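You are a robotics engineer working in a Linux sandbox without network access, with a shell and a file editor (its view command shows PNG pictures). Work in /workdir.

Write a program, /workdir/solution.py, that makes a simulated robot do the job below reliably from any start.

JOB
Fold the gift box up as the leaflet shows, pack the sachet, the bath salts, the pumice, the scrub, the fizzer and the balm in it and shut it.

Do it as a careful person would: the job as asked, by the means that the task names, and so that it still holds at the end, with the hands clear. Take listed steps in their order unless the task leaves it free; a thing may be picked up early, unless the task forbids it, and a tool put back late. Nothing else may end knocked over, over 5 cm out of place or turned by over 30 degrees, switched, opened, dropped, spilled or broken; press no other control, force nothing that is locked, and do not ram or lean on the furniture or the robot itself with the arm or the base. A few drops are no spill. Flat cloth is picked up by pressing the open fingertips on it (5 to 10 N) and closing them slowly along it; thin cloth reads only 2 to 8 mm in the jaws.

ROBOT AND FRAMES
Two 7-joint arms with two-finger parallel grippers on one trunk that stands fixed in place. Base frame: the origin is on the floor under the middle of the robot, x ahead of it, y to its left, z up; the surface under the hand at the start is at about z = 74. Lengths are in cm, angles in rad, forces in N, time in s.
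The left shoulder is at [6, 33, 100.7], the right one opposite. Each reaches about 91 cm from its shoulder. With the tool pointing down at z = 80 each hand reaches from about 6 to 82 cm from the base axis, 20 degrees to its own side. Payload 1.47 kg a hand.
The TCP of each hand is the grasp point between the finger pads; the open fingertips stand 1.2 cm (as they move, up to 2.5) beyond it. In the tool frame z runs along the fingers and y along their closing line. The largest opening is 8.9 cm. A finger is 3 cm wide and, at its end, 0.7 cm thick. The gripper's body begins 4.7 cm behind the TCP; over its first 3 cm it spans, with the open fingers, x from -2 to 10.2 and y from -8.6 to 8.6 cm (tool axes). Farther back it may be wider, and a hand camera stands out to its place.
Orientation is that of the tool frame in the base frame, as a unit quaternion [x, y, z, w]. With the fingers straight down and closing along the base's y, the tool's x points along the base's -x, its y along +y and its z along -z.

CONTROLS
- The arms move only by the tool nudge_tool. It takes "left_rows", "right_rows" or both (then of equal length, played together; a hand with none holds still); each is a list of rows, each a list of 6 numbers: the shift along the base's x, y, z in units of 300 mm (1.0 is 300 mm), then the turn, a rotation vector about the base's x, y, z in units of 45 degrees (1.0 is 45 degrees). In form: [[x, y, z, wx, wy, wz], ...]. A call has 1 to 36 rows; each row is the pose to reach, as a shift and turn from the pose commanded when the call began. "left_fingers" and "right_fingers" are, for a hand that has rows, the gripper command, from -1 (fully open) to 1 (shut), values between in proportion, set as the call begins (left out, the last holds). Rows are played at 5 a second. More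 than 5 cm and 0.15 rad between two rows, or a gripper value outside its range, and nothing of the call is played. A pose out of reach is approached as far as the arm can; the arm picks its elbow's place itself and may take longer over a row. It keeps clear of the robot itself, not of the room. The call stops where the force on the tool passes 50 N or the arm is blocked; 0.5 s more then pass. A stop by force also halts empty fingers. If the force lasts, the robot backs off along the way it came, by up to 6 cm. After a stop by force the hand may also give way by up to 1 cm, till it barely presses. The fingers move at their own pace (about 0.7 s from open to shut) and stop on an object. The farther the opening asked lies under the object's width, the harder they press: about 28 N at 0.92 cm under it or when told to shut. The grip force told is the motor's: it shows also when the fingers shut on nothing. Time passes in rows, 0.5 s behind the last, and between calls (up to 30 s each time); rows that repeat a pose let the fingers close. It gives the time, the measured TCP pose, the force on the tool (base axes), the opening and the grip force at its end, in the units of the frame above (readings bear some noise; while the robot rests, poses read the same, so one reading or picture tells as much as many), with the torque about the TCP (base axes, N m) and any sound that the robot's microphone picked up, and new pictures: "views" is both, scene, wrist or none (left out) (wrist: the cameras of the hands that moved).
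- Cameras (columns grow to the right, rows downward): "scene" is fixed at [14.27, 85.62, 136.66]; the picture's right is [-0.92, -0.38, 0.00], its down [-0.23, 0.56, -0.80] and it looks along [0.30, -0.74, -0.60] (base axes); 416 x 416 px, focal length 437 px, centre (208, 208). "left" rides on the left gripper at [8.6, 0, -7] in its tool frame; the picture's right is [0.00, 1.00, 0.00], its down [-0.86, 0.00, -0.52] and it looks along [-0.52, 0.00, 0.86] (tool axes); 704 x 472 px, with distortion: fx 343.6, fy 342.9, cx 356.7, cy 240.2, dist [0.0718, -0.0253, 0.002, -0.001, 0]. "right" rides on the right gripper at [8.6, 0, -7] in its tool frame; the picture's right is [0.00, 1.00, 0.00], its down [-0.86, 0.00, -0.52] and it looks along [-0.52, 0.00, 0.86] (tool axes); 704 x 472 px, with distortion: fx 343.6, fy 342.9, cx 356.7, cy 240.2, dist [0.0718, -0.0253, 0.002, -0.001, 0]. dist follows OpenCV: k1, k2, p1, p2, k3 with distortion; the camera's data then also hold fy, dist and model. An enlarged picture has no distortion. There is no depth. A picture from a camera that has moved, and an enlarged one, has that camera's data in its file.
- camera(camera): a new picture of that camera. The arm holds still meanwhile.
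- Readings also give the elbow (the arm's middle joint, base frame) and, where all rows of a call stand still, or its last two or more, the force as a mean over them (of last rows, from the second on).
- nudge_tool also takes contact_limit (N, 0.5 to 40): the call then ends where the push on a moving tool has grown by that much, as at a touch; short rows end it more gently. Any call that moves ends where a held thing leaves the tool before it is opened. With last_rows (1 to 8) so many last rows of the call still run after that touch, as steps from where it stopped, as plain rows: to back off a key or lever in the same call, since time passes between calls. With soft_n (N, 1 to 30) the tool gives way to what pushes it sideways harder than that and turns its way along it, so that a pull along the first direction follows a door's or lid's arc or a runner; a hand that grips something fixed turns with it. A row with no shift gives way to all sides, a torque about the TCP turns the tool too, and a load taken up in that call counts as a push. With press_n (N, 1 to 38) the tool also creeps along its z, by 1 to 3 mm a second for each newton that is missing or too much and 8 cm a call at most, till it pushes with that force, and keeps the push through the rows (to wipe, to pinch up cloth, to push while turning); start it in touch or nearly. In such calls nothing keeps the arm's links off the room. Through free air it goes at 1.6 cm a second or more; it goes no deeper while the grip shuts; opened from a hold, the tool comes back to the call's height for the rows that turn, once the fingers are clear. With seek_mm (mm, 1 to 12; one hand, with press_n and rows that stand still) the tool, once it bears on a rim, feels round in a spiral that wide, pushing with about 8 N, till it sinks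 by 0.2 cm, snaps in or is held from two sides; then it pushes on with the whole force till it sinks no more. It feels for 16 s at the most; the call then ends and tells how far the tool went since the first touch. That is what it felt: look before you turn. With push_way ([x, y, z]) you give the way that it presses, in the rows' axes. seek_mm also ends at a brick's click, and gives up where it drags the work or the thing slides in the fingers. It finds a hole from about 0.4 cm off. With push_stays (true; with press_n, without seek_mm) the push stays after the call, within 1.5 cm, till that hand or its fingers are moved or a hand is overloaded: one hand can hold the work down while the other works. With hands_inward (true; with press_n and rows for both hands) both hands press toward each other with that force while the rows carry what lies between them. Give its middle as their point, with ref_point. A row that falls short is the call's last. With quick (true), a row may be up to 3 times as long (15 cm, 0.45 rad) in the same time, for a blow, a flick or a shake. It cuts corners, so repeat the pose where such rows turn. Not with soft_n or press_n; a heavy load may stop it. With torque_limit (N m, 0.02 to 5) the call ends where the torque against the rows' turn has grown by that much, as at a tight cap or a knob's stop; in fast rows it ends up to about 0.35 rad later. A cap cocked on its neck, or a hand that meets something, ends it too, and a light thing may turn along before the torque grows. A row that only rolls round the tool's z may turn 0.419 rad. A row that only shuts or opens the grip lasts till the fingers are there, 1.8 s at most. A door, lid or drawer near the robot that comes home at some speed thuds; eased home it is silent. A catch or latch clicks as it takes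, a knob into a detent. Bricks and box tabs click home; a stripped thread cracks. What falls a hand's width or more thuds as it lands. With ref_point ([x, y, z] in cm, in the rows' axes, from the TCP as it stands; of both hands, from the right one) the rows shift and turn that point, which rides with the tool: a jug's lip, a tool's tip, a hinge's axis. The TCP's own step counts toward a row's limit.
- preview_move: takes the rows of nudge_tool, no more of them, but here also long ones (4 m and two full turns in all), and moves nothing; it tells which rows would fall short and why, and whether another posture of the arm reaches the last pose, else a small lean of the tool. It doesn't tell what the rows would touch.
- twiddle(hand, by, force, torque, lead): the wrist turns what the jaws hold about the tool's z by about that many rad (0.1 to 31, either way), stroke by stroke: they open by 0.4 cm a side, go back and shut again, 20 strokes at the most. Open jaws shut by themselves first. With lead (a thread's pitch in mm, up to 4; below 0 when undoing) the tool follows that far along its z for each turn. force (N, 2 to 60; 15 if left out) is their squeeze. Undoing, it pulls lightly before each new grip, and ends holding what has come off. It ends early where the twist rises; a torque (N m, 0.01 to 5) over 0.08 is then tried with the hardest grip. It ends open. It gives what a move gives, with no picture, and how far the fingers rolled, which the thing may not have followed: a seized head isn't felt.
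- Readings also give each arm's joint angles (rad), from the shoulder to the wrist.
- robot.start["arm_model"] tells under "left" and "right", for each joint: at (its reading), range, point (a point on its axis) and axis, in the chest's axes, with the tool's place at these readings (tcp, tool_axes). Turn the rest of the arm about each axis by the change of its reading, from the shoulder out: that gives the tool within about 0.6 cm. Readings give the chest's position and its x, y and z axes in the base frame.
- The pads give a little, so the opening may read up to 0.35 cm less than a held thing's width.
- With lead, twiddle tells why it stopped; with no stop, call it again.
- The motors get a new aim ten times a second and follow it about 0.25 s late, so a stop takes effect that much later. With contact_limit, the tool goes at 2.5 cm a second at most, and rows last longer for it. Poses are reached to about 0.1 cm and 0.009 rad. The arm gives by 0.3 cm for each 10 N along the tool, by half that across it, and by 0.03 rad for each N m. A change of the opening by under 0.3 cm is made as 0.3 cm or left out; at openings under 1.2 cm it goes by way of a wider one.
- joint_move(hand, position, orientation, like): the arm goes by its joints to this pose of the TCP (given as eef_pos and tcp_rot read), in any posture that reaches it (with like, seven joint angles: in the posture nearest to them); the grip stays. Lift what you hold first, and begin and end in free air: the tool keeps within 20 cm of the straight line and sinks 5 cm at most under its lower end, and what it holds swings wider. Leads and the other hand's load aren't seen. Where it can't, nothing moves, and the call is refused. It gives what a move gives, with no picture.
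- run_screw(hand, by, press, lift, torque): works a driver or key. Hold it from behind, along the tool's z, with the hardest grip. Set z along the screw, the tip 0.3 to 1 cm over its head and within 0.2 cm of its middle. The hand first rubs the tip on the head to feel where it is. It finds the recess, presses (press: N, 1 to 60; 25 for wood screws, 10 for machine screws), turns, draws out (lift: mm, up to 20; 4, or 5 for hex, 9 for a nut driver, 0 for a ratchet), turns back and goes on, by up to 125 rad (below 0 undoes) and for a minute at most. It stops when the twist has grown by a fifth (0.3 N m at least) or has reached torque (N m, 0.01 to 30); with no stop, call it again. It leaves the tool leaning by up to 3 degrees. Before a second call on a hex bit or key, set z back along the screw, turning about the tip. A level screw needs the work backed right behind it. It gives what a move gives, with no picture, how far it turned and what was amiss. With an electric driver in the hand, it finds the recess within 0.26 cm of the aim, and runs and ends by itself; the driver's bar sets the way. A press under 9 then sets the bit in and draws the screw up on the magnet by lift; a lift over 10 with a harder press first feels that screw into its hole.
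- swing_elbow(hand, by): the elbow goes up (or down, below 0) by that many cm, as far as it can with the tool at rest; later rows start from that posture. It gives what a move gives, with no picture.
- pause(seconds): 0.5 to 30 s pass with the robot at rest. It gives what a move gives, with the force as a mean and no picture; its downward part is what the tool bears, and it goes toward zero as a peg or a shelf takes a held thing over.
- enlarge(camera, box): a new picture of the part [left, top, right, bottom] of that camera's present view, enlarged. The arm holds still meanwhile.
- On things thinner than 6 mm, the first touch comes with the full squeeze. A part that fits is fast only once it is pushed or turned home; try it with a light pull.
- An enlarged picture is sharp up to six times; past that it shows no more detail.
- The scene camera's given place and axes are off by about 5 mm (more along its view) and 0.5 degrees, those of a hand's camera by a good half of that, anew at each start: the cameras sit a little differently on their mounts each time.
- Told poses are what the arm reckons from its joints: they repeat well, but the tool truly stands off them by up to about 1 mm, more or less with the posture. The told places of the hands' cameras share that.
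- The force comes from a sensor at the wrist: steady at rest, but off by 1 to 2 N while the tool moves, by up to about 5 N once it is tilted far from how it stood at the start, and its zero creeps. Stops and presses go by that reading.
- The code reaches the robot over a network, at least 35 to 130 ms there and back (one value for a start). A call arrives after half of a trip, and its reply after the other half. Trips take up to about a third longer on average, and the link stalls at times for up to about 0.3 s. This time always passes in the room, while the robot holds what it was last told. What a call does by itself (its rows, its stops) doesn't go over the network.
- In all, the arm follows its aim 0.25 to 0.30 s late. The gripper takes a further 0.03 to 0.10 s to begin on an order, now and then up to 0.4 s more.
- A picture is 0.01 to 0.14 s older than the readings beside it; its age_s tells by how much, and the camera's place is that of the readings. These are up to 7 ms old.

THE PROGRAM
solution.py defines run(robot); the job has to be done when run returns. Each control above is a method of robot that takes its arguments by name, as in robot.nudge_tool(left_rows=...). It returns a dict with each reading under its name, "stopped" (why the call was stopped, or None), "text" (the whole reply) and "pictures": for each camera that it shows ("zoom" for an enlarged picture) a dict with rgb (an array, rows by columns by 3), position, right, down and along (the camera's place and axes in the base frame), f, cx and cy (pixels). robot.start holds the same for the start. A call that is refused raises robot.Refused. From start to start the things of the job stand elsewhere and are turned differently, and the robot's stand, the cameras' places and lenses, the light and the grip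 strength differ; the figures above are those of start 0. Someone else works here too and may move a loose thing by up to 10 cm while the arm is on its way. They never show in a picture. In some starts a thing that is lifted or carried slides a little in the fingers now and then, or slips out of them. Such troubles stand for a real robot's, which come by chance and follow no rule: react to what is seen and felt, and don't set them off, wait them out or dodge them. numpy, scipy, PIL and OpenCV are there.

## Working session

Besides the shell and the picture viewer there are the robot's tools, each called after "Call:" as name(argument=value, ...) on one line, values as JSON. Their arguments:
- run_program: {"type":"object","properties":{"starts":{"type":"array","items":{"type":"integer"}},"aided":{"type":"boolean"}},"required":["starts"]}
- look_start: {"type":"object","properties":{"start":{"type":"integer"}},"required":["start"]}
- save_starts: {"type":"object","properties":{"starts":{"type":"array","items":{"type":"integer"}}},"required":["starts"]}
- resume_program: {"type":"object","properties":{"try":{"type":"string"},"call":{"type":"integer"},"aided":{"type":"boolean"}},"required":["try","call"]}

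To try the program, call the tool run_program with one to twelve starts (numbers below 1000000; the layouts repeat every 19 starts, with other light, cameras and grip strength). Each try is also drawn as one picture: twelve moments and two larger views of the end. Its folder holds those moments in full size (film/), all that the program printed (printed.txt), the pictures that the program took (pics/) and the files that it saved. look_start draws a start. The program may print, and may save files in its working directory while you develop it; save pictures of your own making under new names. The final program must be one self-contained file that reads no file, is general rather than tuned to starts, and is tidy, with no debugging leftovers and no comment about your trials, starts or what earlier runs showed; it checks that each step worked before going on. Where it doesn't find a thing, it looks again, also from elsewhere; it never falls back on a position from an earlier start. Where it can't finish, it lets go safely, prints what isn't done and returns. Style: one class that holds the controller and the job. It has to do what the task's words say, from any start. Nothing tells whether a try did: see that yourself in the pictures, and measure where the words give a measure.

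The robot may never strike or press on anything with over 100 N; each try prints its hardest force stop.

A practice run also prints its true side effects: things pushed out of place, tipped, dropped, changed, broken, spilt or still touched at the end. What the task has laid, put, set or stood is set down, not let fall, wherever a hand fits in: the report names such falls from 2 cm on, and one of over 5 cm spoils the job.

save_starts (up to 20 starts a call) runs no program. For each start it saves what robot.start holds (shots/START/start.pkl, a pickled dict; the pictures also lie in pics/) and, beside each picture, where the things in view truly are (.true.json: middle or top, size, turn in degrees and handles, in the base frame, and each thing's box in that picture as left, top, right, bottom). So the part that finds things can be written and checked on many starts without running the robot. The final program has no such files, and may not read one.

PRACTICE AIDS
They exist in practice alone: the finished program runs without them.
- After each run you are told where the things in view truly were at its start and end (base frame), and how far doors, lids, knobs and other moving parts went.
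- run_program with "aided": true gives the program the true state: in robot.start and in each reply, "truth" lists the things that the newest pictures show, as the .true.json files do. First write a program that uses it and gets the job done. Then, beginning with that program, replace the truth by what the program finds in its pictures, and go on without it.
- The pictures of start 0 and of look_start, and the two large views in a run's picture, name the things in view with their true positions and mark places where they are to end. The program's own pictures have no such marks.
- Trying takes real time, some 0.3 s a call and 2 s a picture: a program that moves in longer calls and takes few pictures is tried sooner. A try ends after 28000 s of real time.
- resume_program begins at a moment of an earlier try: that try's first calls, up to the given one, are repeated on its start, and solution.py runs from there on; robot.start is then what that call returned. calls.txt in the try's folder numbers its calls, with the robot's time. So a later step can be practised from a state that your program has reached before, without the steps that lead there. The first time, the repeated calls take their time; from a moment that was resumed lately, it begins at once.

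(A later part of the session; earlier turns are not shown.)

```bash
cd /workdir && cat build.py && cat src/dev.py && cat kin.py && cat sum.sh && ls runs | grep -E "start(14|33|204|223|242|261)$" ; sed -n 440,530p runs/095_start413/calls.txt | tr '\n' ';' | cut -c1-3000
```

```text
import sys,base64,zlib,glob,os
# build.py [first last [run state]]
a=sys.argv[1:]
parts=[open(f).read() for f in sorted(glob.glob('src/[a-f]_*.py'))]
first=int(a[0]) if a else 0; last=int(a[1]) if len(a)>1 else 99
res=''
if len(a)>2:
    d=glob.glob(f'runs/{int(a[2]):03d}_*')[0] if '_' not in a[2] else 'runs/'+a[2]
    res=base64.b64encode(zlib.compress(open(f'{d}/state{int(a[3]):04d}.pkl','rb').read())).decode()
open('solution.py','w').write(''.join(parts)+open('src/dev.py').read()+(open(os.environ['X']).read() if 'X' in os.environ else 'exp=None\n')+f'FIRST,LAST={first},{last}\nRESUME={res!r}\n')
compile(open('solution.py').read(),'s','exec')


import pickle, time, traceback, base64, zlib, os
np.set_printoptions(precision=2, suppress=True, linewidth=200)
NAMES = {n: 'gift box ' + n.replace('near wall', 'left side').replace('far wall', 'right side').replace('near', 'left').replace('far', 'right').replace('wing', 'lid wing').replace('flap', 'lid flap') for n in PANELS if n != 'base'}
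SHORT = {n: ''.join(w[0] for w in n.split()) + {'flap': 'l', 'near wing': 'g', 'far wing': 'g', 'front wall': 'r'}.get(n, '') for n in NAMES}


class Dev(GiftPacker):
    def __init__(self, robot):
        self.truth = {}; self.n = 0; self.logf = open('log.txt', 'w'); self.looks = 0
        for t in robot.start.get('truth') or []: self.truth[t['name']] = t
        super().__init__(robot)

    def log(self, *a):
        print(f'{self.n} t{self.reading["time_s"]:.0f}', *a, file=self.logf, flush=True)

    def call(self, control, **a):
        r = super().call(control, **a); self.n += 1
        for t in r.get('truth') or []: self.truth[t['name']] = t
        if r.get('stopped'): self.log('STOP', r['stopped'][:110])
        if r.get('heard'): self.log('HEARD', r['heard'])
        if control != 'camera':
            for h in SHOULDER:
                if h + '_rows' in a or a.get('hand') == h or (control == 'pause' and abs(self.force(h)).max() > 1.5):
                    self.log('   .', sys._getframe(2).f_code.co_name, h[0], self.where(h), self.force(h).round(1), self.reading[h + '_opening'], f"g{self.reading[h + '_gripper_force']:.0f}", np.round(self.reading[h + '_joint angles'], 1), *([np.round(self.reading['right_elbow'][1])] if h == 'right' else []))
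        return r

    trace = 0

    def move(self, hand, poses, opening=None, **k):
        if not self.trace or len(poses) < 4: return super().move(hand, poses, opening, **k)
        for i in range(0, len(poses), self.trace):
            super().move(hand, poses[i:i + self.trace], opening, **{**k, 'hold': 1}); o = 'left' if hand == 'right' else 'right'
            self.log('      other', *self.force(o).round(), self.angles(hand) if getattr(self, 'watch', 0) else '')

    def sync(self, hand):
        f = sys._getframe(1)
        if f.f_code.co_name == 'move' and not f.f_locals.get('stopped'): self.log('SHORT', hand, round(self.gap(hand), 2), self.reading[hand + '_joint angles'])
        super().sync(hand)

    def report(self, tag):
        g = self.truth.get('gift box'); b = self.box
        s = f"{tag} {b['x']:.2f} {b['y']:.2f} {b['yaw']:.1f}"
        if g: s += f" e({b['x'] - g['centre'][0]:.1f} {b['y'] - g['centre'][1]:.1f} {b['yaw'] - g['yaw']:.1f})"
        for n, tn in NAMES.items():
            t = self.truth.get(tn, {}).get('now')
            if abs(b[n]) > 2 or abs(t or 0) > 2:
                s += f" {SHORT[n]}{b[n]:.0f}" + (f"/{t:.0f}" if t is not None and abs(t - b[n]) > 2 else '')
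        self.log(s)

    def best_fit(self, pictures, starts, guesses):
        state, share = super().best_fit(pictures, starts, guesses)
        found, shown = self.support(pictures, state)
        keep, self.box = self.box, state
        self.report(f"look{self.looks} {''.join(p['camera'][0] for p in pictures)} {found}/{shown}"); self.box = keep
        pickle.dump(dict(starts=starts, after=state, guesses=guesses, truth=self.truth, reading={k: v for k, v in self.reading.items() if k != 'pictures'},
                         pictures=[{**{k: v for k, v in p.items() if k not in ('green', 'contrast', 'rgb')}} for p in pictures], n=self.n), open(f'look{self.looks:03d}.pkl', 'wb'))
        self.looks += 1
        return state, share

    def map_table(self, pictures):
        super().map_table(pictures); self.report(f'survey edge {self.table_edge}')
        cv2.imwrite('free.png', self.free[::-1, ::-1] * 255)

    def sight(self, picture, name, centre, span):
        r = super().sight(picture, name, centre, span); t = self.truth.get(name)
        if r or span < 30: self.log('sight', name, r and self.items[name].place.round(1), r and round(float(self.items[name].brightness)), 'EDGE' if r and self.items[name].on_edge else '', *(['e', (self.items[name].place - t['centre'][:2]).round(1), round(wrap(self.items[name].heading - t['yaw'], 180)) * (ITEMS[name].length > 5)] if r and t else []))
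        return r

    def plan_grip(self, name):
        r = super().plan_grip(name); self.log('grip', np.round(r)); return r

    def free_slot(self, *a):
        r = super().free_slot(*a); self.log('slot', np.round(r, 1)); return r

    def tuck_elbow(self):
        n = self.n; e = self.reading['right_elbow']; super().tuck_elbow()
        if self.n > n: self.log('SWING', e, self.reading['right_elbow'])

    def unwind(self, hand, *a):
        self.log('UNWIND', hand); super().unwind(hand, *a)

    def spot(self, *a):
        g = super().spot(*a); self.log('spot', g); return g

    def calibrate(self):
        sup=self.support
        def support(*a):
            r=sup(*a); self.log('cal', r[0], r[1]); return r
        self.support=support
        try: super().calibrate()
        finally: del self.support
        self.report('calibrated'); self.log('bias', self.bias['left'][2].round(2), self.bias['right'][2].round(2)); self.log(vec(*[self.box[h, i] for h in SHOULDER for i in range(6)]))

    def ensure(self, what, *a, **k):
        self.log('==', what); pickle.dump(self.snapshot(), open(f'state{self.n:04d}.pkl', 'wb'))
        return super().ensure(what, *a, **k)

    def say(self, tag, h='right'):
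        print(tag, self.where(h), self.force(h).round(1), self.reading[h + '_opening'], self.reading[h + '_gripper_force'], self.reading.get('heard') or '', end=' | ')
        self.call('camera', camera=h)
        print(' '.join(f"{SHORT[n]}{self.truth[NAMES[n]]['now']:.0f}" for n in getattr(self, 'watch', ()) if NAMES[n] in self.truth), np.round(self.truth['gift box']['centre'][:2], 2) if 'gift box' in self.truth else '')

    def angles(self, h):
        self.call('camera', camera=h); g = self.truth['gift box']
        return ' '.join(f"{SHORT[n]}{self.truth[NAMES[n]]['now']:.0f}" for n in self.watch if NAMES[n] in self.truth) + ' ' + str(self.local(vec(*g['centre']))[:2].round(1))

    def snapshot(self):
        return {k: {n: tuple(b) for n, b in self.items.items()} if k == 'items' else getattr(self, k) for k in ('box', 'busy', 'aim', 'free', 'table_edge', 'bias', 'strayed', 'n', 'truth', 'clicks', 'items') if hasattr(self, k)}


import sys
def run(robot):
    job = Dev(robot)
    if RESUME: job.__dict__.update(pickle.loads(zlib.decompress(base64.b64decode(RESUME))))
    job.__dict__.setdefault('table_edge', 0)
    job.items = {n: Blob(*b) for n, b in job.items.items()}
    try:
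        if exp: exp(job)
        for _, stage in job.stages()[FIRST:LAST]:
            stage()
        print('done', job.n, job.reading['time_s'])
    except Exception:
        tb = traceback.extract_tb(sys.exc_info()[2]); m = ' > '.join(f.name for f in tb) + ' ' + repr(sys.exc_info()[1])[:200]; print(m); job.log(m)
import pickle, numpy as np, cv2
from scipy.spatial.transform import Rotation as R
M=pickle.load(open('shots/0/start.pkl','rb'))['arm_model']
def fk(hand,q):
    m=M[hand]; T=np.eye(3); t=np.zeros(3); P=[];A=[]
    for p,a,q0,qi in zip(m['point'],m['axis'],m['at'],q):
        p=T@np.array(p)+t; a=T@np.array(a); a/=np.linalg.norm(a); P.append(p);A.append(a)
        r=R.from_rotvec(a*(qi-q0)).as_matrix(); T=r@T; t=r@(t-p)+p
    tcp=T@np.array(m['tcp'])+t; rot=T@np.array(m['tool_axes']).T
    J=np.array([[*np.cross(a,tcp-p),*(a*30)] for p,a in zip(P,A)]).T
    return tcp+(0,0,100.7),rot,J,P[3]+(0,0,100.7)
def cond(hand,q):
    J=fk(hand,q)[2]; Ji=np.linalg.pinv(J)
    return np.linalg.svd(J)[1][-1].round(1), np.linalg.norm(Ji[:,:3],axis=0).round(3)
def selfmotion(hand,q,steps,d):
    q=np.array(q,float); p0,r0,_,_=fk(hand,q); n0=None; out=[]
    for i in range(steps):
        J=fk(hand,q)[2]; n=np.linalg.svd(J)[2][-1]
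        n*=np.sign(n@n0) if n0 is not None else np.sign(n[2]*d)
        n0=n; q+=0.05*n
        for _ in range(3):
            p,r,J,e=fk(hand,q); q+=np.linalg.pinv(J)@np.r_[p0-p,30*R.from_matrix(r0@r.T).as_rotvec()]
        out.append(q.copy())
    return out
if __name__=='__main__':
    np.set_printoptions(precision=2,suppress=True,linewidth=200)
    for n,q in [('254',[-0.35,-0.09,0.97,2.9,0.19,0.26,2.01]),('254b',[-0.4,0,1,2.8,-.1,.3,2.2]),('swung',[-0.7,-0.19,1.42,2.87,0.56,0.31,1.75]),('258',[0,-.2,.8,3,.4,.3,2]),('242',[-.2,-.2,.9,2.9,.4,.3,1.9]),('230',[0,.3,.5,2.5,-.3,.4,2.5]),('257',[-1.2,-.6,1.8,2.6,1,.6,1.5])]:
        print(n,fk('left',q)[0],cond('left',q))
    q=[-0.35,-0.09,0.97,2.9,0.19,0.26,2.01]
    for d in (1,-1):
        for qq in selfmotion('left',q,90,d)[5::6]: print(d,qq,fk('left',qq)[3],cond('left',qq))
#!/bin/bash
# sum.sh run : stage lines with the last look before each, and troubles
for d in $(ls -d runs/$1*); do echo "## $d"; grep -v '    \.' $d/log.txt | sed -E 's/ t[0-9]+ / /; s/\[ +/[/g; s/ +/ /g' | awk '/ look/{l=$0; next} / ==| run >/{if(l)print "   ",l; l=""; print; next} /SHORT|STOP|UNWIND/ && !/changed by|held thing/{print substr($0,1,70)}' | sed -E 's/look[0-9]+ [lrs]+ //; s/e\([^)]*\) //' | sed -E "${2:-}" | cut -c1-130; done
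013_start14
067_start204
080_start223
086_start242
440 704.1 s nudge_tool;441 705.1 s nudge_tool;442 705.1 s camera;443 707.7 s nudge_tool;444 708.7 s nudge_tool;445 708.7 s camera;446 709.6 s nudge_tool;447 711.5 s nudge_tool;448 712.5 s nudge_tool;449 713.6 s nudge_tool;450 715.8 s nudge_tool;451 720.2 s nudge_tool;452 727.8 s pause;453 730.1 s nudge_tool;454 731.7 s nudge_tool;455 732.9 s nudge_tool;456 733.7 s nudge_tool;457 734.9 s nudge_tool;458 735.8 s nudge_tool;459 735.9 s camera;460 737.9 s nudge_tool;461 739.5 s nudge_tool;462 740.7 s nudge_tool;463 741.6 s nudge_tool;464 743.4 s nudge_tool;465 745.0 s nudge_tool;466 746.0 s nudge_tool;467 746.0 s camera;468 747.0 s nudge_tool;469 748.4 s nudge_tool;470 749.4 s nudge_tool;471 749.4 s camera;472 750.4 s nudge_tool;473 752.0 s nudge_tool;474 753.6 s nudge_tool;475 754.5 s nudge_tool;476 754.6 s camera;477 755.5 s nudge_tool;478 756.6 s nudge_tool;479 757.6 s nudge_tool;480 757.7 s camera;481 758.5 s nudge_tool;482 760.1 s nudge_tool;483 761.9 s nudge_tool;484 762.8 s nudge_tool;485 762.9 s camera;486 763.8 s nudge_tool;487 766.1 s nudge_tool;488 767.1 s nudge_tool;489 767.1 s camera;490 768.0 s nudge_tool;491 770.4 s nudge_tool;492 771.6 s swing_elbow;493 772.6 s nudge_tool;494 773.6 s nudge_tool;495 773.6 s camera;496 775.2 s nudge_tool;497 777.4 s nudge_tool;498 779.0 s nudge_tool;499 780.6 s nudge_tool;500 782.0 s nudge_tool;501 784.1 s nudge_tool;502 786.3 s nudge_tool;503 787.5 s nudge_tool;504 787.5 s camera;505 790.9 s nudge_tool;506 792.9 s nudge_tool;507 794.5 s nudge_tool;508 796.5 s nudge_tool;509 797.7 s nudge_tool;510 798.7 s nudge_tool;511 798.7 s camera;512 799.5 s nudge_tool;513 801.1 s nudge_tool;514 802.8 s nudge_tool;515 804.4 s nudge_tool;516 805.4 s nudge_tool;517 806.3 s nudge_tool;518 806.4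 s camera;519 808.0 s nudge_tool;520 810.2 s nudge_tool;521 811.7 s nudge_tool;522 813.1 s nudge_tool;523 815.3 s nudge_tool;524 817.5 s nudge_tool;525 819.7 s nudge_tool;526 820.8 s nudge_tool;527 820.9 s camera;528 825.1 s nudge_tool;529 827.1 s nudge_tool;530 828.7 s nudge_tool;
```

```bash
cd /workdir && python3 build.py 0 7 && echo ok
```

```text
ok
```

Call:
run_program(starts=[413,410,415], aided=true)

```text
start 413: the program ran to its end; ended at 1093 s after 726 calls; force stops 0; side effects: none; picture: runs/096_start413/film.png
truly, at the start (base frame, cm): gift box middle [33.8, 13.2, 74.1], turned -10.0 degrees; sachet middle [26.6, -21.1, 75.6], turned 16.0 degrees; gift box inside top [33.9, 13.3, 74.3], turned -10.0 degrees; bath salts middle [38.7, -36.5, 75.7], turned 7.0 degrees; pumice middle [28.3, -29.7, 75.5], turned 12.0 degrees; scrub middle [30.3, -38.3, 75.6], turned 4.0 degrees; fizzer middle [35.1, -19.2, 75.6], turned 12.0 degrees; balm middle [36.9, -27.8, 75.4], turned 22.0 degrees; gift box leaflet middle [67.4, 9.1, 87.3], turned -96.0 degrees; gift box right front ear middle [43.8, 0.5, 74.1], turned to -0.0 degrees (shut 90.0, open 0.0); gift box right side middle [45.7, 11.1, 74.1], turned to 0.0 degrees (shut 90.0, open 0.0); gift box right back ear middle [47.5, 21.4, 74.1], turned to 0.0 degrees (shut 90.0, open 0.0); gift box front wall middle [32.0, 2.7, 74.1], turned to -0.0 degrees (shut 90.0, open 0.0); gift box wall top middle [31.5, 0.1, 74.1], turned to -0.0 degrees (shut 90.0, open 0.0); gift box inner wall middle [31.0, -2.6, 74.1], turned to 0.0 degrees (shut 90.0, open 0.0); gift box back wall middle [35.7, 23.6, 74.1], turned to -0.0 degrees (shut 90.0, open 0.0)
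truly, at the end (base frame, cm): gift box middle [36.9, 22.9, 74.1], turned 0.0 degrees; sachet middle [37.1, 20.3, 75.3], turned 0.0 degrees; gift box inside top [36.9, 23.1, 74.3], turned 0.0 degrees; bath salts middle [36.7, 26.3, 75.4], turned 0.0 degrees; pumice middle [41.8, 26.0, 75.2], turned -164.0 degrees; scrub middle [32.0, 20.5, 75.3], turned 8.0 degrees; fizzer middle [42.2, 20.0, 75.3], turned -24.0 degrees; balm middle [31.2, 26.3, 75.2], turned -8.0 degrees; gift box wall top middle [36.9, 15.1, 79.0], turned to 80.0 degrees (shut 90.0, open 0.0); gift box inner wall middle [36.9, 15.5, 76.7], turned to 99.0 degrees (shut 90.0, open 0.0); gift box front wall middle [36.9, 14.7, 76.6], turned to 89.5 degrees (shut 90.0, open 0.0); gift box lid flap middle [36.9, 44.6, 90.0], turned to 54.9 degrees (shut 90.0, open 0.0); gift box right front ear middle [43.7, 15.1, 76.6], turned to 89.6 degrees (shut 90.0, open 0.0); gift box left side middle [27.3, 22.9, 76.6], turned to 90.0 degrees (shut 90.0, open 0.0); gift box right side middle [46.6, 22.9, 76.6], turned to 88.8 degrees (shut 90.0, open 0.0); gift box left back ear middle [30.0, 31.0, 76.5], turned to 85.6 degrees (shut 90.0, open 0.0)
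truly, parts that move: gift box right front ear turns from 90 (shut) to 0 (open) degrees: -0 at the start, -27.9 to 147.5 on the way, 89.6 at the end; gift box right side turns from 90 (shut) to 0 (open) degrees: 0 at the start, 0 to 146.6 on the way, 88.8 at the end; gift box right back ear turns from 90 (shut) to 0 (open) degrees: 0 at the start, -27.9 to 145.4 on the way, 85.3 at the end; gift box front wall turns from 90 (shut) to 0 (open) degrees: -0 at the start, -0 to 90.5 on the way, 89.5 at the end; gift box wall top turns from 90 (shut) to 0 (open) degrees: -0 at the start, -0 to 97.4 on the way, 80 at the end; gift box inner wall turns from 90 (shut) to 0 (open) degrees: 0 at the start, 0 to 110.2 on the way, 99 at the end; gift box back wall turns from 90 (shut) to 0 (open) degrees: -0 at the start, -0 to 27.6 on the way, 27.6 at the end; gift box lid turns from 90 (shut) to 0 (open) degrees: 0 at the start, 0 to 52.1 on the way, 22.7 at the end
packing the pumice: stopped in row 7 (right hand): the arm was blocked; the commanded pose is now the measured one
packing the pumice: stopped in row 4 (right hand): the arm was blocked; the commanded pose is now the measured one
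packing the balm: the jaws have missed it
done 726 1092.5

start 410: the program ran to its end; ended at 1096 s after 755 calls; force stops 0; side effects: none; picture: runs/096_start410/film.png
truly, at the start (base frame, cm): gift box middle [38.5, 17.1, 74.1], turned 4.0 degrees; sachet middle [57.0, -16.2, 75.6], turned -91.0 degrees; gift box inside top [38.5, 17.2, 74.3], turned 4.0 degrees; bath salts middle [38.7, -23.1, 75.7], turned -100.0 degrees; pumice middle [48.2, -15.2, 75.5], turned -95.0 degrees; scrub middle [39.5, -14.5, 75.6], turned -103.0 degrees; fizzer middle [56.2, -24.8, 75.6], turned -95.0 degrees; balm middle [47.4, -24.0, 75.4], turned -85.0 degrees; gift box leaflet middle [65.5, 15.9, 87.3], turned -98.0 degrees; pink toiletry tray middle [47.8, -19.6, 74.6], turned -95.0 degrees; gift box right front ear middle [51.2, 7.1, 74.1], turned to -0.0 degrees (shut 90.0, open 0.0); gift box right side middle [50.5, 17.9, 74.1], turned to 0.0 degrees (shut 90.0, open 0.0); gift box front wall middle [39.2, 6.5, 74.1], turned to -0.0 degrees (shut 90.0, open 0.0); gift box wall top middle [39.4, 3.8, 74.1], turned to -0.0 degrees (shut 90.0, open 0.0); gift box inner wall middle [39.5, 1.1, 74.1], turned to 0.0 degrees (shut 90.0, open 0.0); gift box right back ear middle [49.8, 28.4, 74.1], turned to 0.0 degrees (shut 90.0, open 0.0)
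truly, at the end (base frame, cm): gift box middle [38.4, 19.8, 74.2], turned -4.0 degrees; sachet middle [57.0, -16.2, 75.6], turned -91.0 degrees; gift box inside top [38.4, 20.0, 74.3], turned -4.0 degrees; bath salts middle [38.7, -23.1, 75.7], turned -100.0 degrees; pumice middle [48.2, -15.2, 75.5], turned -95.0 degrees; scrub middle [39.5, -14.5, 75.6], turned -103.0 degrees; fizzer middle [56.2, -24.8, 75.6], turned -95.0 degrees; balm middle [47.4, -24.0, 75.4], turned -85.0 degrees; gift box wall top middle [37.5, 8.8, 78.3], turned to 37.8 degrees (shut 90.0, open 0.0); gift box inner wall middle [37.7, 11.0, 79.4], turned to 70.9 degrees (shut 90.0, open 0.0); gift box right front ear middle [44.6, 11.3, 76.7], turned to 85.2 degrees (shut 90.0, open 0.0); gift box left back ear middle [32.1, 28.3, 76.5], turned to 86.1 degrees (shut 90.0, open 0.0); gift box front wall middle [37.6, 10.2, 76.1], turned to 52.3 degrees (shut 90.0, open 0.0); gift box right back ear middle [46.0, 27.3, 76.7], turned to 85.1 degrees (shut 90.0, open 0.0); gift box back wall middle [39.2, 30.4, 74.2], turned to -0.0 degrees (shut 90.0, open 0.0); gift box left side middle [28.8, 20.6, 76.6], turned to 91.7 degrees (shut 90.0, open 0.0)
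truly, parts that move: gift box right front ear turns from 90 (shut) to 0 (open) degrees: -0 at the start, -27.9 to 145 on the way, 85.2 at the end; gift box right side turns from 90 (shut) to 0 (open) degrees: 0 at the start, 0 to 146.6 on the way, 87.2 at the end; gift box front wall turns from 90 (shut) to 0 (open) degrees: -0 at the start, -0 to 90.7 on the way, 52.3 at the end; gift box wall top turns from 90 (shut) to 0 (open) degrees: -0 at the start, -0 to 66.3 on the way, 37.8 at the end; gift box inner wall turns from 90 (shut) to 0 (open) degrees: 0 at the start, 0 to 123.8 on the way, 70.9 at the end; gift box right back ear turns from 90 (shut) to 0 (open) degrees: 0 at the start, -27.9 to 145 on the way, 85.1 at the end; gift box lid turns from 90 (shut) to 0 (open) degrees: 0 at the start, 0 to 0 on the way, -0 at the end; gift box back wall turns from 90 (shut) to 0 (open) degrees: -0 at the start, -0 to 0.1 on the way, -0 at the end
calibrating the hands: the pictures of the blank disagree
calibrating the hands: the pictures of the blank disagree
run > fold_front > ensure > ensure RuntimeError('the front wall has failed')

start 415: the program ran to its end; ended at 1192 s after 736 calls; force stops 0; side effects: none; picture: runs/096_start415/film.png
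truly, at the start (base frame, cm): gift box middle [58.4, 28.8, 74.1], turned 4.0 degrees; sachet middle [58.5, -5.7, 75.6], turned 6.0 degrees; gift box inside top [58.4, 29.0, 74.3], turned 4.0 degrees; bath salts middle [67.6, -23.0, 75.7], turned -3.0 degrees; pumice middle [58.6, -14.5, 75.5], turned 2.0 degrees; scrub middle [59.0, -23.3, 75.6], turned -6.0 degrees; fizzer middle [67.2, -5.4, 75.6], turned 2.0 degrees; balm middle [67.4, -14.2, 75.4], turned 12.0 degrees; gift box left front ear middle [47.2, 17.2, 74.1], turned to -0.0 degrees (shut 90.0, open 0.0); gift box left side middle [46.4, 28.0, 74.1], turned to 0.0 degrees (shut 90.0, open 0.0); gift box inner wall middle [59.6, 12.9, 74.1], turned to 0.0 degrees (shut 90.0, open 0.0); gift box wall top middle [59.4, 15.6, 74.1], turned to -0.0 degrees (shut 90.0, open 0.0); gift box front wall middle [59.2, 18.3, 74.1], turned to -0.0 degrees (shut 90.0, open 0.0); gift box left back ear middle [45.7, 38.5, 74.1], turned to 0.0 degrees (shut 90.0, open 0.0)
truly, at the end (base frame, cm): gift box middle [48.1, 14.9, 74.1], turned 0.0 degrees; sachet middle [48.1, 12.5, 75.3], turned 0.0 degrees; gift box inside top [48.1, 15.0, 74.3], turned 0.0 degrees; bath salts middle [47.9, 18.4, 75.4], turned 0.0 degrees; pumice middle [53.3, 18.1, 75.2], turned -38.0 degrees; scrub middle [43.0, 12.6, 75.3], turned -27.0 degrees; fizzer middle [53.5, 12.2, 75.3], turned -32.0 degrees; balm middle [42.1, 18.4, 75.2], turned -15.0 degrees; gift box wall top middle [48.1, 7.0, 79.0], turned to 81.4 degrees (shut 90.0, open 0.0); gift box lid flap middle [48.1, 37.1, 89.6], turned to 55.0 degrees (shut 90.0, open 0.0); gift box left side middle [38.5, 14.9, 76.6], turned to 90.0 degrees (shut 90.0, open 0.0);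 gift box inner wall middle [48.1, 7.4, 76.7], turned to 97.6 degrees (shut 90.0, open 0.0); gift box front wall middle [48.1, 6.7, 76.6], turned to 89.5 degrees (shut 90.0, open 0.0); gift box left back ear middle [41.2, 22.9, 76.5], turned to 86.2 degrees (shut 90.0, open 0.0); gift box right front ear middle [54.9, 7.0, 76.6], turned to 89.6 degrees (shut 90.0, open 0.0); gift box left lid wing middle [39.3, 31.3, 83.5], turned to 101.4 degrees (shut 90.0, open 0.0)
truly, parts that move: gift box left front ear turns from 90 (shut) to 0 (open) degrees: -0 at the start, -56.9 to 147.9 on the way, 89.6 at the end; gift box left side turns from 90 (shut) to 0 (open) degrees: 0 at the start, 0 to 154.1 on the way, 90 at the end; gift box inner wall turns from 90 (shut) to 0 (open) degrees: 0 at the start, 0 to 109.3 on the way, 97.6 at the end; gift box wall top turns from 90 (shut) to 0 (open) degrees: -0 at the start, -0 to 98.4 on the way, 81.4 at the end; gift box front wall turns from 90 (shut) to 0 (open) degrees: -0 at the start, -0 to 90.6 on the way, 89.5 at the end; gift box left back ear turns from 90 (shut) to 0 (open) degrees: 0 at the start, -56.9 to 146.7 on the way, 86.2 at the end; gift box lid turns from 90 (shut) to 0 (open) degrees: 0 at the start, 0 to 52.3 on the way, 21.7 at the end; gift box back wall turns from 90 (shut) to 0 (open) degrees: -0 at the start, -0.6 to 26.6 on the way, 26.6 at the end
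the far wall: the edge of the far wall slipped off the pad
packing the bath salts: stopped in row 4 (right hand): the held thing left the tool; the commanded pose is now the measured one
packing the pumice: the jaws have missed it
done 736 1191.3
```

```bash
cd /workdir && grep -n "==" runs/096_start410/log.txt | head -30; grep -v '    \.' runs/096_start410/log.txt | sed -E 's/ +/ /g' | sed -n 1,60p | cut -c1-170
```

```text
12:11 t16 == calibrating the hands
224:211 t248 == laying the blank square
258:243 t293 == the near wall
305:287 t369 == the far wall
346:327 t440 == the far back ear
369:349 t480 == the near back ear
383:362 t508 == the near front ear
414:390 t556 == the far front ear
433:406 t587 == righting the far wall
446:417 t602 == righting the near wall
457:427 t615 == the front wall
0 t0 look0 srl 355/358 38.29 17.25 3.5 e(-0.2 0.2 -0.5)
0 t0 UNWIND left
1 t6 UNWIND right
11 t16 look1 rllll 872/952 38.47 16.83 3.5 e(-0.0 -0.3 -0.5)
11 t16 survey edge 19 38.47 16.83 3.5 e(-0.0 -0.3 -0.5)
11 t16 == calibrating the hands
14 t24 SWING [-3.49, -20.7, 126.1] [-5.61, -12.6, 119.0]
17 t28 SWING [1.0, -14.79, 123.69] [-1.89, -9.7, 117.42]
19 t29 cal 78 130
19 t29 cal 78 130
19 t29 look2 r 78/130 38.56 16.79 4.6 e(0.1 -0.3 0.6)
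29 t39 cal 302 393
29 t39 cal 302 393
29 t39 look3 lr 302/393 38.44 17.33 3.7 e(-0.1 0.2 -0.3)
41 t54 cal 62 74
41 t54 cal 62 74
41 t54 look4 l 62/74 39.02 16.61 4.4 e(0.5 -0.5 0.4)
79 t98 cal 136 137
79 t98 cal 53 120
93 t113 look5 lr 326/393 38.47 17.28 3.7 e(-0.0 0.2 -0.3)
98 t119 SWING [1.29, -15.6, 124.39] [-2.21, -9.41, 116.82]
100 t120 cal 108 131
100 t120 cal 108 131
100 t120 look6 r 108/131 38.60 16.96 4.0 e(0.1 -0.1 -0.0)
107 t129 cal 65 72
107 t129 cal 65 72
107 t129 look7 l 65/72 38.99 16.63 4.3 e(0.5 -0.5 0.3)
145 t173 cal 135 136
145 t173 cal 52 119
159 t188 look8 lr 329/393 38.47 17.26 3.7 e(-0.0 0.2 -0.3)
164 t195 SWING [1.2, -15.3, 124.21] [-2.17, -9.31, 116.7]
166 t196 cal 105 130
166 t196 cal 105 130
166 t196 look9 r 105/130 38.60 16.95 3.9 e(0.1 -0.1 -0.1)
173 t204 cal 62 72
173 t204 cal 62 72
173 t204 look10 l 62/72 39.03 16.64 4.3 e(0.4 -0.5 0.3)
211 t248 cal 137 138
211 t248 cal 92 122
211 t248 cal 173 185
211 t248 cal 195 195
211 t248 cal 137 138
211 t248 cal 211 215
211 t248 calibrated 38.53 17.12 3.7 e(-0.1 0.0 -0.3)
211 t248 bias -0.01 0.27
211 t248 [-0.17 0.21 -0.42 0.03 0. -0.01 -0.06 -0.07 0.19 0.08 0.26 0.12]
211 t248 spot [36. 20.]
211 t248 == laying the blank square
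216 t255 SWING [1.2, -15.39, 124.19] [-2.12, -9.4, 116.81]
218 t256 look11 r 104/129 38.73 17.14 3.7 e(0.1 0.0 -0.3)
225 t265 look12 l 70/75 38.55 17.08 3.5 e(-0.0 -0.0 -0.5)
243 t293 look13 lr 357/370 36.24 20.02 -0.2 e(-0.1 0.0 -0.2)
243 t293 == the near wall
249 t299 look14 r 117/128 36.46 19.98 -0.2 e(0.2 -0.0 -0.2)
255 t310 UNWIND left
260 t315 look15 l 53/66 36.46 20.23 -0.0 e(-0.0 0.1 -0.0)
268 t331 look16 l 48/54 37.18 20.45 -0.6 e(-0.0 0.1 0.4) nw32
287 t369 look17 lr 362/368 36.73 20.12 -1.1 e(-0.1 0.0 -0.1) nw84 nfe-32 nbe-32
287 t369 spot [36. 20.]
287 t369 == the far wall
```

```bash
cd /workdir && awk '/== the front wall/{p=1} p' runs/096_start410/log.txt | sed -E 's/ +/ /g; s/\[ /[/g' | sed -E 's/ \[[^]]*\]( -?[0-9.]+)?$//' | head -130 | cut -c1-150
```

```text
427 t615 == the front wall
428 t616 . move r [7.02 -18.37 18.68] [0.2 -0.9 0. ] 0.0 g19
429 t617 . move r [0.09 -14.5 11.56] [-0.4 -0.5 0. ] 8.87 g0
430 t619 . move r [0.01 -14.51 4.01] [0. -0.7 0. ] 8.87 g0
431 t619 look34 r 51/62 37.31 20.36 -2.1 e(0.0 0.1 -0.1) nw93 nfe87 nbe86 fw86 ffe83 fbe85
432 t621 . move r [-0. -14.43 -0.16] [0.1 -0.3 -0.2] 8.87 g0
433 t622 . move r [-0.03 -14.39 -0.9 ] [-0.4 -0.7 0.2] 8.87 g0
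434 t623 . move r [0.03 -14.4 -1.02] [-1.3 -1.3 4.2] 8.93 g1
435 t626 . move r [0.14 -13.67 -1.06] [-3.3 -11.4 6.5] 8.93 g2
436 t628 . move r [0.23 -13.38 0.2 ] [-0.6 -13.1 1.1] 8.93 g1
437 t633 . move r [0.25 -11.09 3.22] [-2. -10.4 9.4] 8.93 g1
438 t635 . move r [-0.01 -15.58 6.39] [-0.1 -0.6 -0.1] 8.87 g0
439 t635 look35 r 46/58 37.31 20.48 -1.8 e(-0.1 0.1 0.2) wt12/6 iw13/18 nw93 nfe87 nbe86 fw86 ffe83 fbe85
440 t636 . move r [-0.09 -15.72 9.66] [-0.1 -0.4 0.2] 8.87 g0
441 t637 . move r [-0.05 -20.15 9.62] [-0.2 -0.5 0.2] 0.0 g22
442 t638 . move r [0.03 -20.25 8. ] [-0.2 -0.3 0. ] 0.0 g22
443 t642 . move r [0.04 -10.76 8.13] [0.4 -2.2 1.5] 0.0 g22
444 t646 . move r [-0.02 -6.84 7.57] [1.6 -4.6 2. ] 0.0 g22
445 t648 . move r [0.03 -14.18 5.82] [1.5 -3.7 -0.1] 0.0 g22
446 t650 . move r [0. -14.1 5.67] [1.5 -3.9 -0.4] 5.0 g0
447 t654 . move r [0.07 -7.41 6.32] [1.3 -4.6 0.6] 5.0 g0
448 t655 . move r [0.04 -7.25 5.72] [1.1 -5.1 2.9] 4.44 g1
449 t656 . move r [0.08 -7.21 5.43] [1. -3.4 6.2] 3.72 g2
450 t657 . move r [0.11 -7.28 5.23] [-0.4 -1.6 7.2] 2.96 g2
451 t659 STOP stopped in row 3 (right hand): the held thing left the tool; the commanded pose is now the measured one
451 t659 . move r [0.13 -7.31 5.11] [0.1 -2.5 4.2] 2.31 g1
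452 t660 . move r [0.12 -7.34 4.6 ] [0.7 -1.2 6.7] 2.36 g2
453 t662 . move r [0.09 -7.28 4.26] [0.8 -2.1 6.8] 2.31 g1
454 t662 . move r [0.13 -7.27 3.74] [0.6 -0.8 5.8] 2.31 g1
455 t664 . move r [0.12 -7.11 2.91] [0.3 0.8 7.3] 2.36 g2
456 t665 . move r [0.14 -7.07 1.82] [0.3 2.2 5.8] 2.36 g2
457 t667 . move r [0.13 -7.76 1.56] [-2.2 -5.9 6.4] 0.95 g27
458 t668 . move r [0.13 -7.64 1.54] [4.1 5.1 1.4] 1.24 g27
459 t670 . move r [0.13 -7.82 1.51] [0.4 -1.3 4.2] 0.92 g27
460 t671 . move r [0.14 -7.8 1.5 ] [-3.4 -5.1 13.5] 0.92 g27
461 t673 . move r [0.16 -7.64 1.49] [2.1 5. 10. ] 1.28 g27
462 t674 . move r [0.15 -7.81 1.4 ] [-3. -4.9 14. ] 0.92 g27
463 t676 . move r [0.15 -7.8 1.39] [-7.3 -9.1 24.5] 0.92 g27
464 t677 . move r [0.17 -7.64 1.37] [-2.3 1.4 21. ] 1.28 g27
465 t679 . move r [0.17 -7.77 1.28] [-7. -8.4 23.8] 0.92 g27
466 t680 . move r [0.18 -7.77 1.25] [-9.8 -11.8 34.4] 0.92 g27
467 t682 . move r [0.23 -7.61 1.07] [-5.3 -0.7 28.3] 1.39 g26
468 t683 . move r [0.24 -7.8 0.97] [-8.6 -10.4 30.7] 0.92 g27
469 t685 . move r [0.26 -7.8 0.93] [-10.4 -12.3 35. ] 0.92 g27
470 t686 . move r [0.32 -7.63 0.79] [-3.1 1.5 27.4] 1.39 g26
471 t688 . move r [0.31 -7.76 0.68] [-6.7 -8.8 28.4] 0.92 g27
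472 t689 . move r [0.32 -7.76 0.66] [-9.4 -11.3 35.1] 0.92 g27
473 t691 . move r [0.32 -7.62 0.48] [-2.8 2. 28.8] 1.39 g26
474 t692 . move r [0.34 -7.78 0.39] [-8. -9.7 31.6] 0.92 g27
475 t694 . move r [0.35 -7.77 0.38] [-9.4 -11.2 35.6] 0.92 g27
476 t695 . move r [0.36 -7.62 0.22] [-2.8 2. 28.6] 1.39 g26
477 t697 . move r [0.37 -7.79 0.31] [-8.7 -10.9 35. ] 0.92 g27
478 t698 . move r [0.37 -7.79 0.31] [-9.2 -11.5 35.9] 0.92 g27
479 t700 . move r [0.39 -7.64 0.2 ] [-2.3 2.5 29. ] 1.39 g26
480 t701 . move r [0.38 -7.79 0.3 ] [-9.4 -11.5 36.7] 0.92 g27
481 t703 . move r [0.38 -7.79 0.3 ] [-8.3 -10.2 35.2] 0.92 g27
482 t704 . move r [0.41 -7.69 0.22] [-2.3 2.4 29.1] 1.39 g26
483 t706 . move r [0.38 -7.85 0.31] [-7.1 -9.6 34.8] 0.92 g27
484 t707 . move r [0.39 -7.85 0.31] [-7.5 -9.9 35.9] 0.92 g27
485 t710 . move r [0.35 -7.88 0.34] [3.4 0.3 6.2] 0.92 g27
486 t712 . move r [0.3 -7.78 0.4 ] [0.2 1.4 1.3] 2.28 g2
486 t712 SHORT right 1.29
487 t713 . lock_front r [0.04 -7.87 4.21] [-0.6 3.1 1.4] 2.28 g2
488 t715 . move r [0.01 -8.09 8.34] [0.1 -0.2 0.3] 2.19 g0
489 t716 STOP stopped in row 4 (left hand): the held thing left the tool; the commanded pose is now the measured one
489 t716 . lock_front l [-0.43 2.8 3.01] [0.6 -0.1 -0.4] 5.97 g0
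490 t717 . move l [-0.45 2.86 8.18] [0.6 -0.2 -0.4] 5.97 g0
491 t718 . move l [-0.52 2.82 11.66] [0.5 -0.1 -0.1] 5.97 g0
492 t721 . move l [-1.24 11.01 20.71] [0.4 0.3 -0.2] 5.97 g0
493 t722 . move l [-1.24 11. 20.7 ] [0.5 -0. -0.2] 5.97 g0
494 t723 . move r [-0.05 -8.01 11.43] [-0.2 -0.1 0.4] 2.19 g0
495 t725 . move r [6.89 -18.54 18.57] [0.3 -1.3 0.1] 2.19 g0
496 t727 . move r [6.94 -18.64 18.57] [0.3 -1.2 -0. ] 2.19 g0
498 t727 look36 lr 438/454 37.28 20.25 -2.2 e(-0.0 -0.1 -0.2) fwr54 wt38/36 iw65/70 nw93 nfe88 nbe86 fw87 ffe83/85 fbe84
499 t729 . move l [-1.3 11.22 20.71] [0.5 -0.1 -0.4] 5.97 g0
500 t732 . move l [0.03 2.95 11.63] [0.7 -0.1 -0.4] 5.97 g0
501 t733 . move l [-0.08 2.93 9.64] [0.5 -0.2 -0.3] 5.97 g0
502 t733 look37 l 151/160 37.28 20.39 -2.1 e(-0.0 0.1 -0.1) fwr54 wt39/36 iw65/70 nw93 nfe88 nbe86 fw87 ffe83/85 fbe84
503 t735 . move l [-0.06 3.01 0.64] [0.6 -0.2 -0.4] 5.97 g0
504 t736 . move l [-0.03 3. 0.31] [-1.9 0.6 7.9] 6.12 g4
505 t738 . move l [0.09 2.95 0.18] [-5.4 0.5 24.2] 6.36 g10
506 t739 . move r [6.96 -18.58 18.59] [0.4 -1.1 0.1] 2.19 g0
507 t741 . move r [-0.15 -16.21 12.26] [1.7 -3.5 0. ] 5.0 g0
508 t742 . tuck_elbow r [-0.15 -16.28 12.2 ] [1.5 -3.9 -0.4] 5.0 g0
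508 t742 SWING [2.28, -22.4, 128.28]
509 t744 . move r [-0.09 -16.25 11.92] [1.8 -3.4 -0.1] 5.0 g0
510 t744 look38 r 85/133 37.32 20.23 -2.3 e(-0.1 -0.1 -0.3) fwr53 wt40/36 iw66/70 nw92 nfe88 nbe86 fw88 ffe83/85 fbe84
511 t746 . move r [-0.11 -14.33 5.57] [1.9 -3.3 0. ] 5.0 g0
512 t749 . move r [-0.09 -7.53 6.26] [2.4 -5.8 0.8] 5.03 g0
513 t750 . move r [-0.07 -7.44 5.52] [2.5 -5.3 0.1] 4.44 g0
514 t751 . move r [-0.14 -7.54 4.96] [0.7 -5. 0. ] 3.6 g1
515 t752 . move r [-0.06 -7.69 4.71] [1.8 -4.8 0. ] 2.81 g0
516 t753 . move r [-0.09 -7.62 4.5 ] [1. -2.8 2.3] 2.36 g1
517 t754 . move r [-0.09 -7.54 4.16] [0.4 -1. 4. ] 2.36 g1
518 t755 . move r [-0.08 -7.47 3.7 ] [0.5 -0.6 3.7] 2.36 g1
519 t757 . move r [-0.09 -7.38 2.75] [0.4 0.8 3.3] 2.36 g1
520 t758 . move r [-0.14 -7.47 1.55] [0. 1.5 1.4] 2.36 g1
521 t761 . move r [-0.1 -7.58 1.39] [-0.3 0.3 0.3] 0.92 g27
522 t762 . move r [-0.13 -7.72 1.45] [2.8 9.2 -1.5] 1.24 g26
523 t763 . move r [-0.05 -7.84 1.44] [-1.1 2.3 0.2] 0.92 g27
524 t765 . move r [-0.02 -7.82 1.41] [-7.1 -3.5 12.5] 0.92 g27
525 t766 . move r [0. -7.66 1.41] [-2.5 6.7 10.9] 1.28 g26
526 t768 . move r [0.03 -7.81 1.32] [-7.4 -3.5 13. ] 0.92 g27
527 t770 . move r [0.05 -7.8 1.32] [-10.1 -6.3 23.9] 0.92 g27
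528 t771 . move r [0.08 -7.62 1.31] [-6.9 2.8 23.6] 1.28 g26
529 t772 . move r [0.09 -7.8 1.2 ] [-10.2 -6.2 23.6] 0.92 g27
530 t774 . move r [0.13 -7.78 1.13] [-13.4 -9.6 33.7] 0.92 g27
531 t775 . move r [0.19 -7.61 0.93] [-7.5 2.7 27.7] 1.39 g26
532 t777 . move r [0.19 -7.76 0.85] [-10.4 -8.3 29.9] 0.92 g27
533 t778 . move r [0.21 -7.76 0.83] [-12.2 -9.2 34.6] 0.92 g27
534 t780 . move r [0.28 -7.6 0.63] [-6.7 2.2 29.3] 1.39 g26
535 t781 . move r [0.25 -7.78 0.53] [-9.6 -6.7 30.6] 0.92 g27
536 t783 . move r [0.27 -7.77 0.48] [-11.4 -8.6 35.1] 0.92 g27
537 t784 . move r [0.31 -7.55 0.3 ] [-4.8 4.9 27.8] 1.45 g25
538 t786 . move r [0.36 -7.72 0.34] [-10.3 -8.1 33. ] 0.92 g27
539 t787 . move r [0.36 -7.71 0.34] [-11.6 -9.2 36. ] 0.92 g27
540 t789 . move r [0.37 -7.62 0.23] [-4.5 5.4 29.2] 1.39 g26
541 t790 . move r [0.36 -7.78 0.33] [-8.9 -7.2 34.7] 0.92 g27
542 t792 . move r [0.36 -7.78 0.33] [-9.3 -7.8 35.7] 0.92 g27
543 t793 . move r [0.39 -7.65 0.23] [-6. 4.3 32.4] 1.39 g26
544 t795 . move r [0.38 -7.79 0.34] [-10.4 -7.8 37.1] 0.92 g28
545 t796 . move r [0.38 -7.78 0.34] [-10.1 -7.7 36.3] 0.92 g27
546 t798 . move r [0.4 -7.67 0.24] [-2.6 6.7 29.2] 1.39 g26
547 t799 . move r [0.39 -7.81 0.31] [-9.5 -8.2 34.8] 0.92 g26
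548 t801 . move r [0.39 -7.8 0.31] [-10.3 -8. 35.8] 0.92 g27
549 t803 . move r [0.39 -7.82 0.34] [1.8 3. 5.9] 0.92 g27
550 t805 . move r [0.4 -7.84 0.43] [0.5 1.4 0.8] 2.24 g2
550 t805 SHORT right 1.3
551 t807 . lock_front r [-0.06 -7.85 3.97] [-0.5 4.3 0.4] 2.31 g2
552 t809 . move r [0.01 -8.06 8.22] [0.1 0. 0.4] 2.19 g0
```

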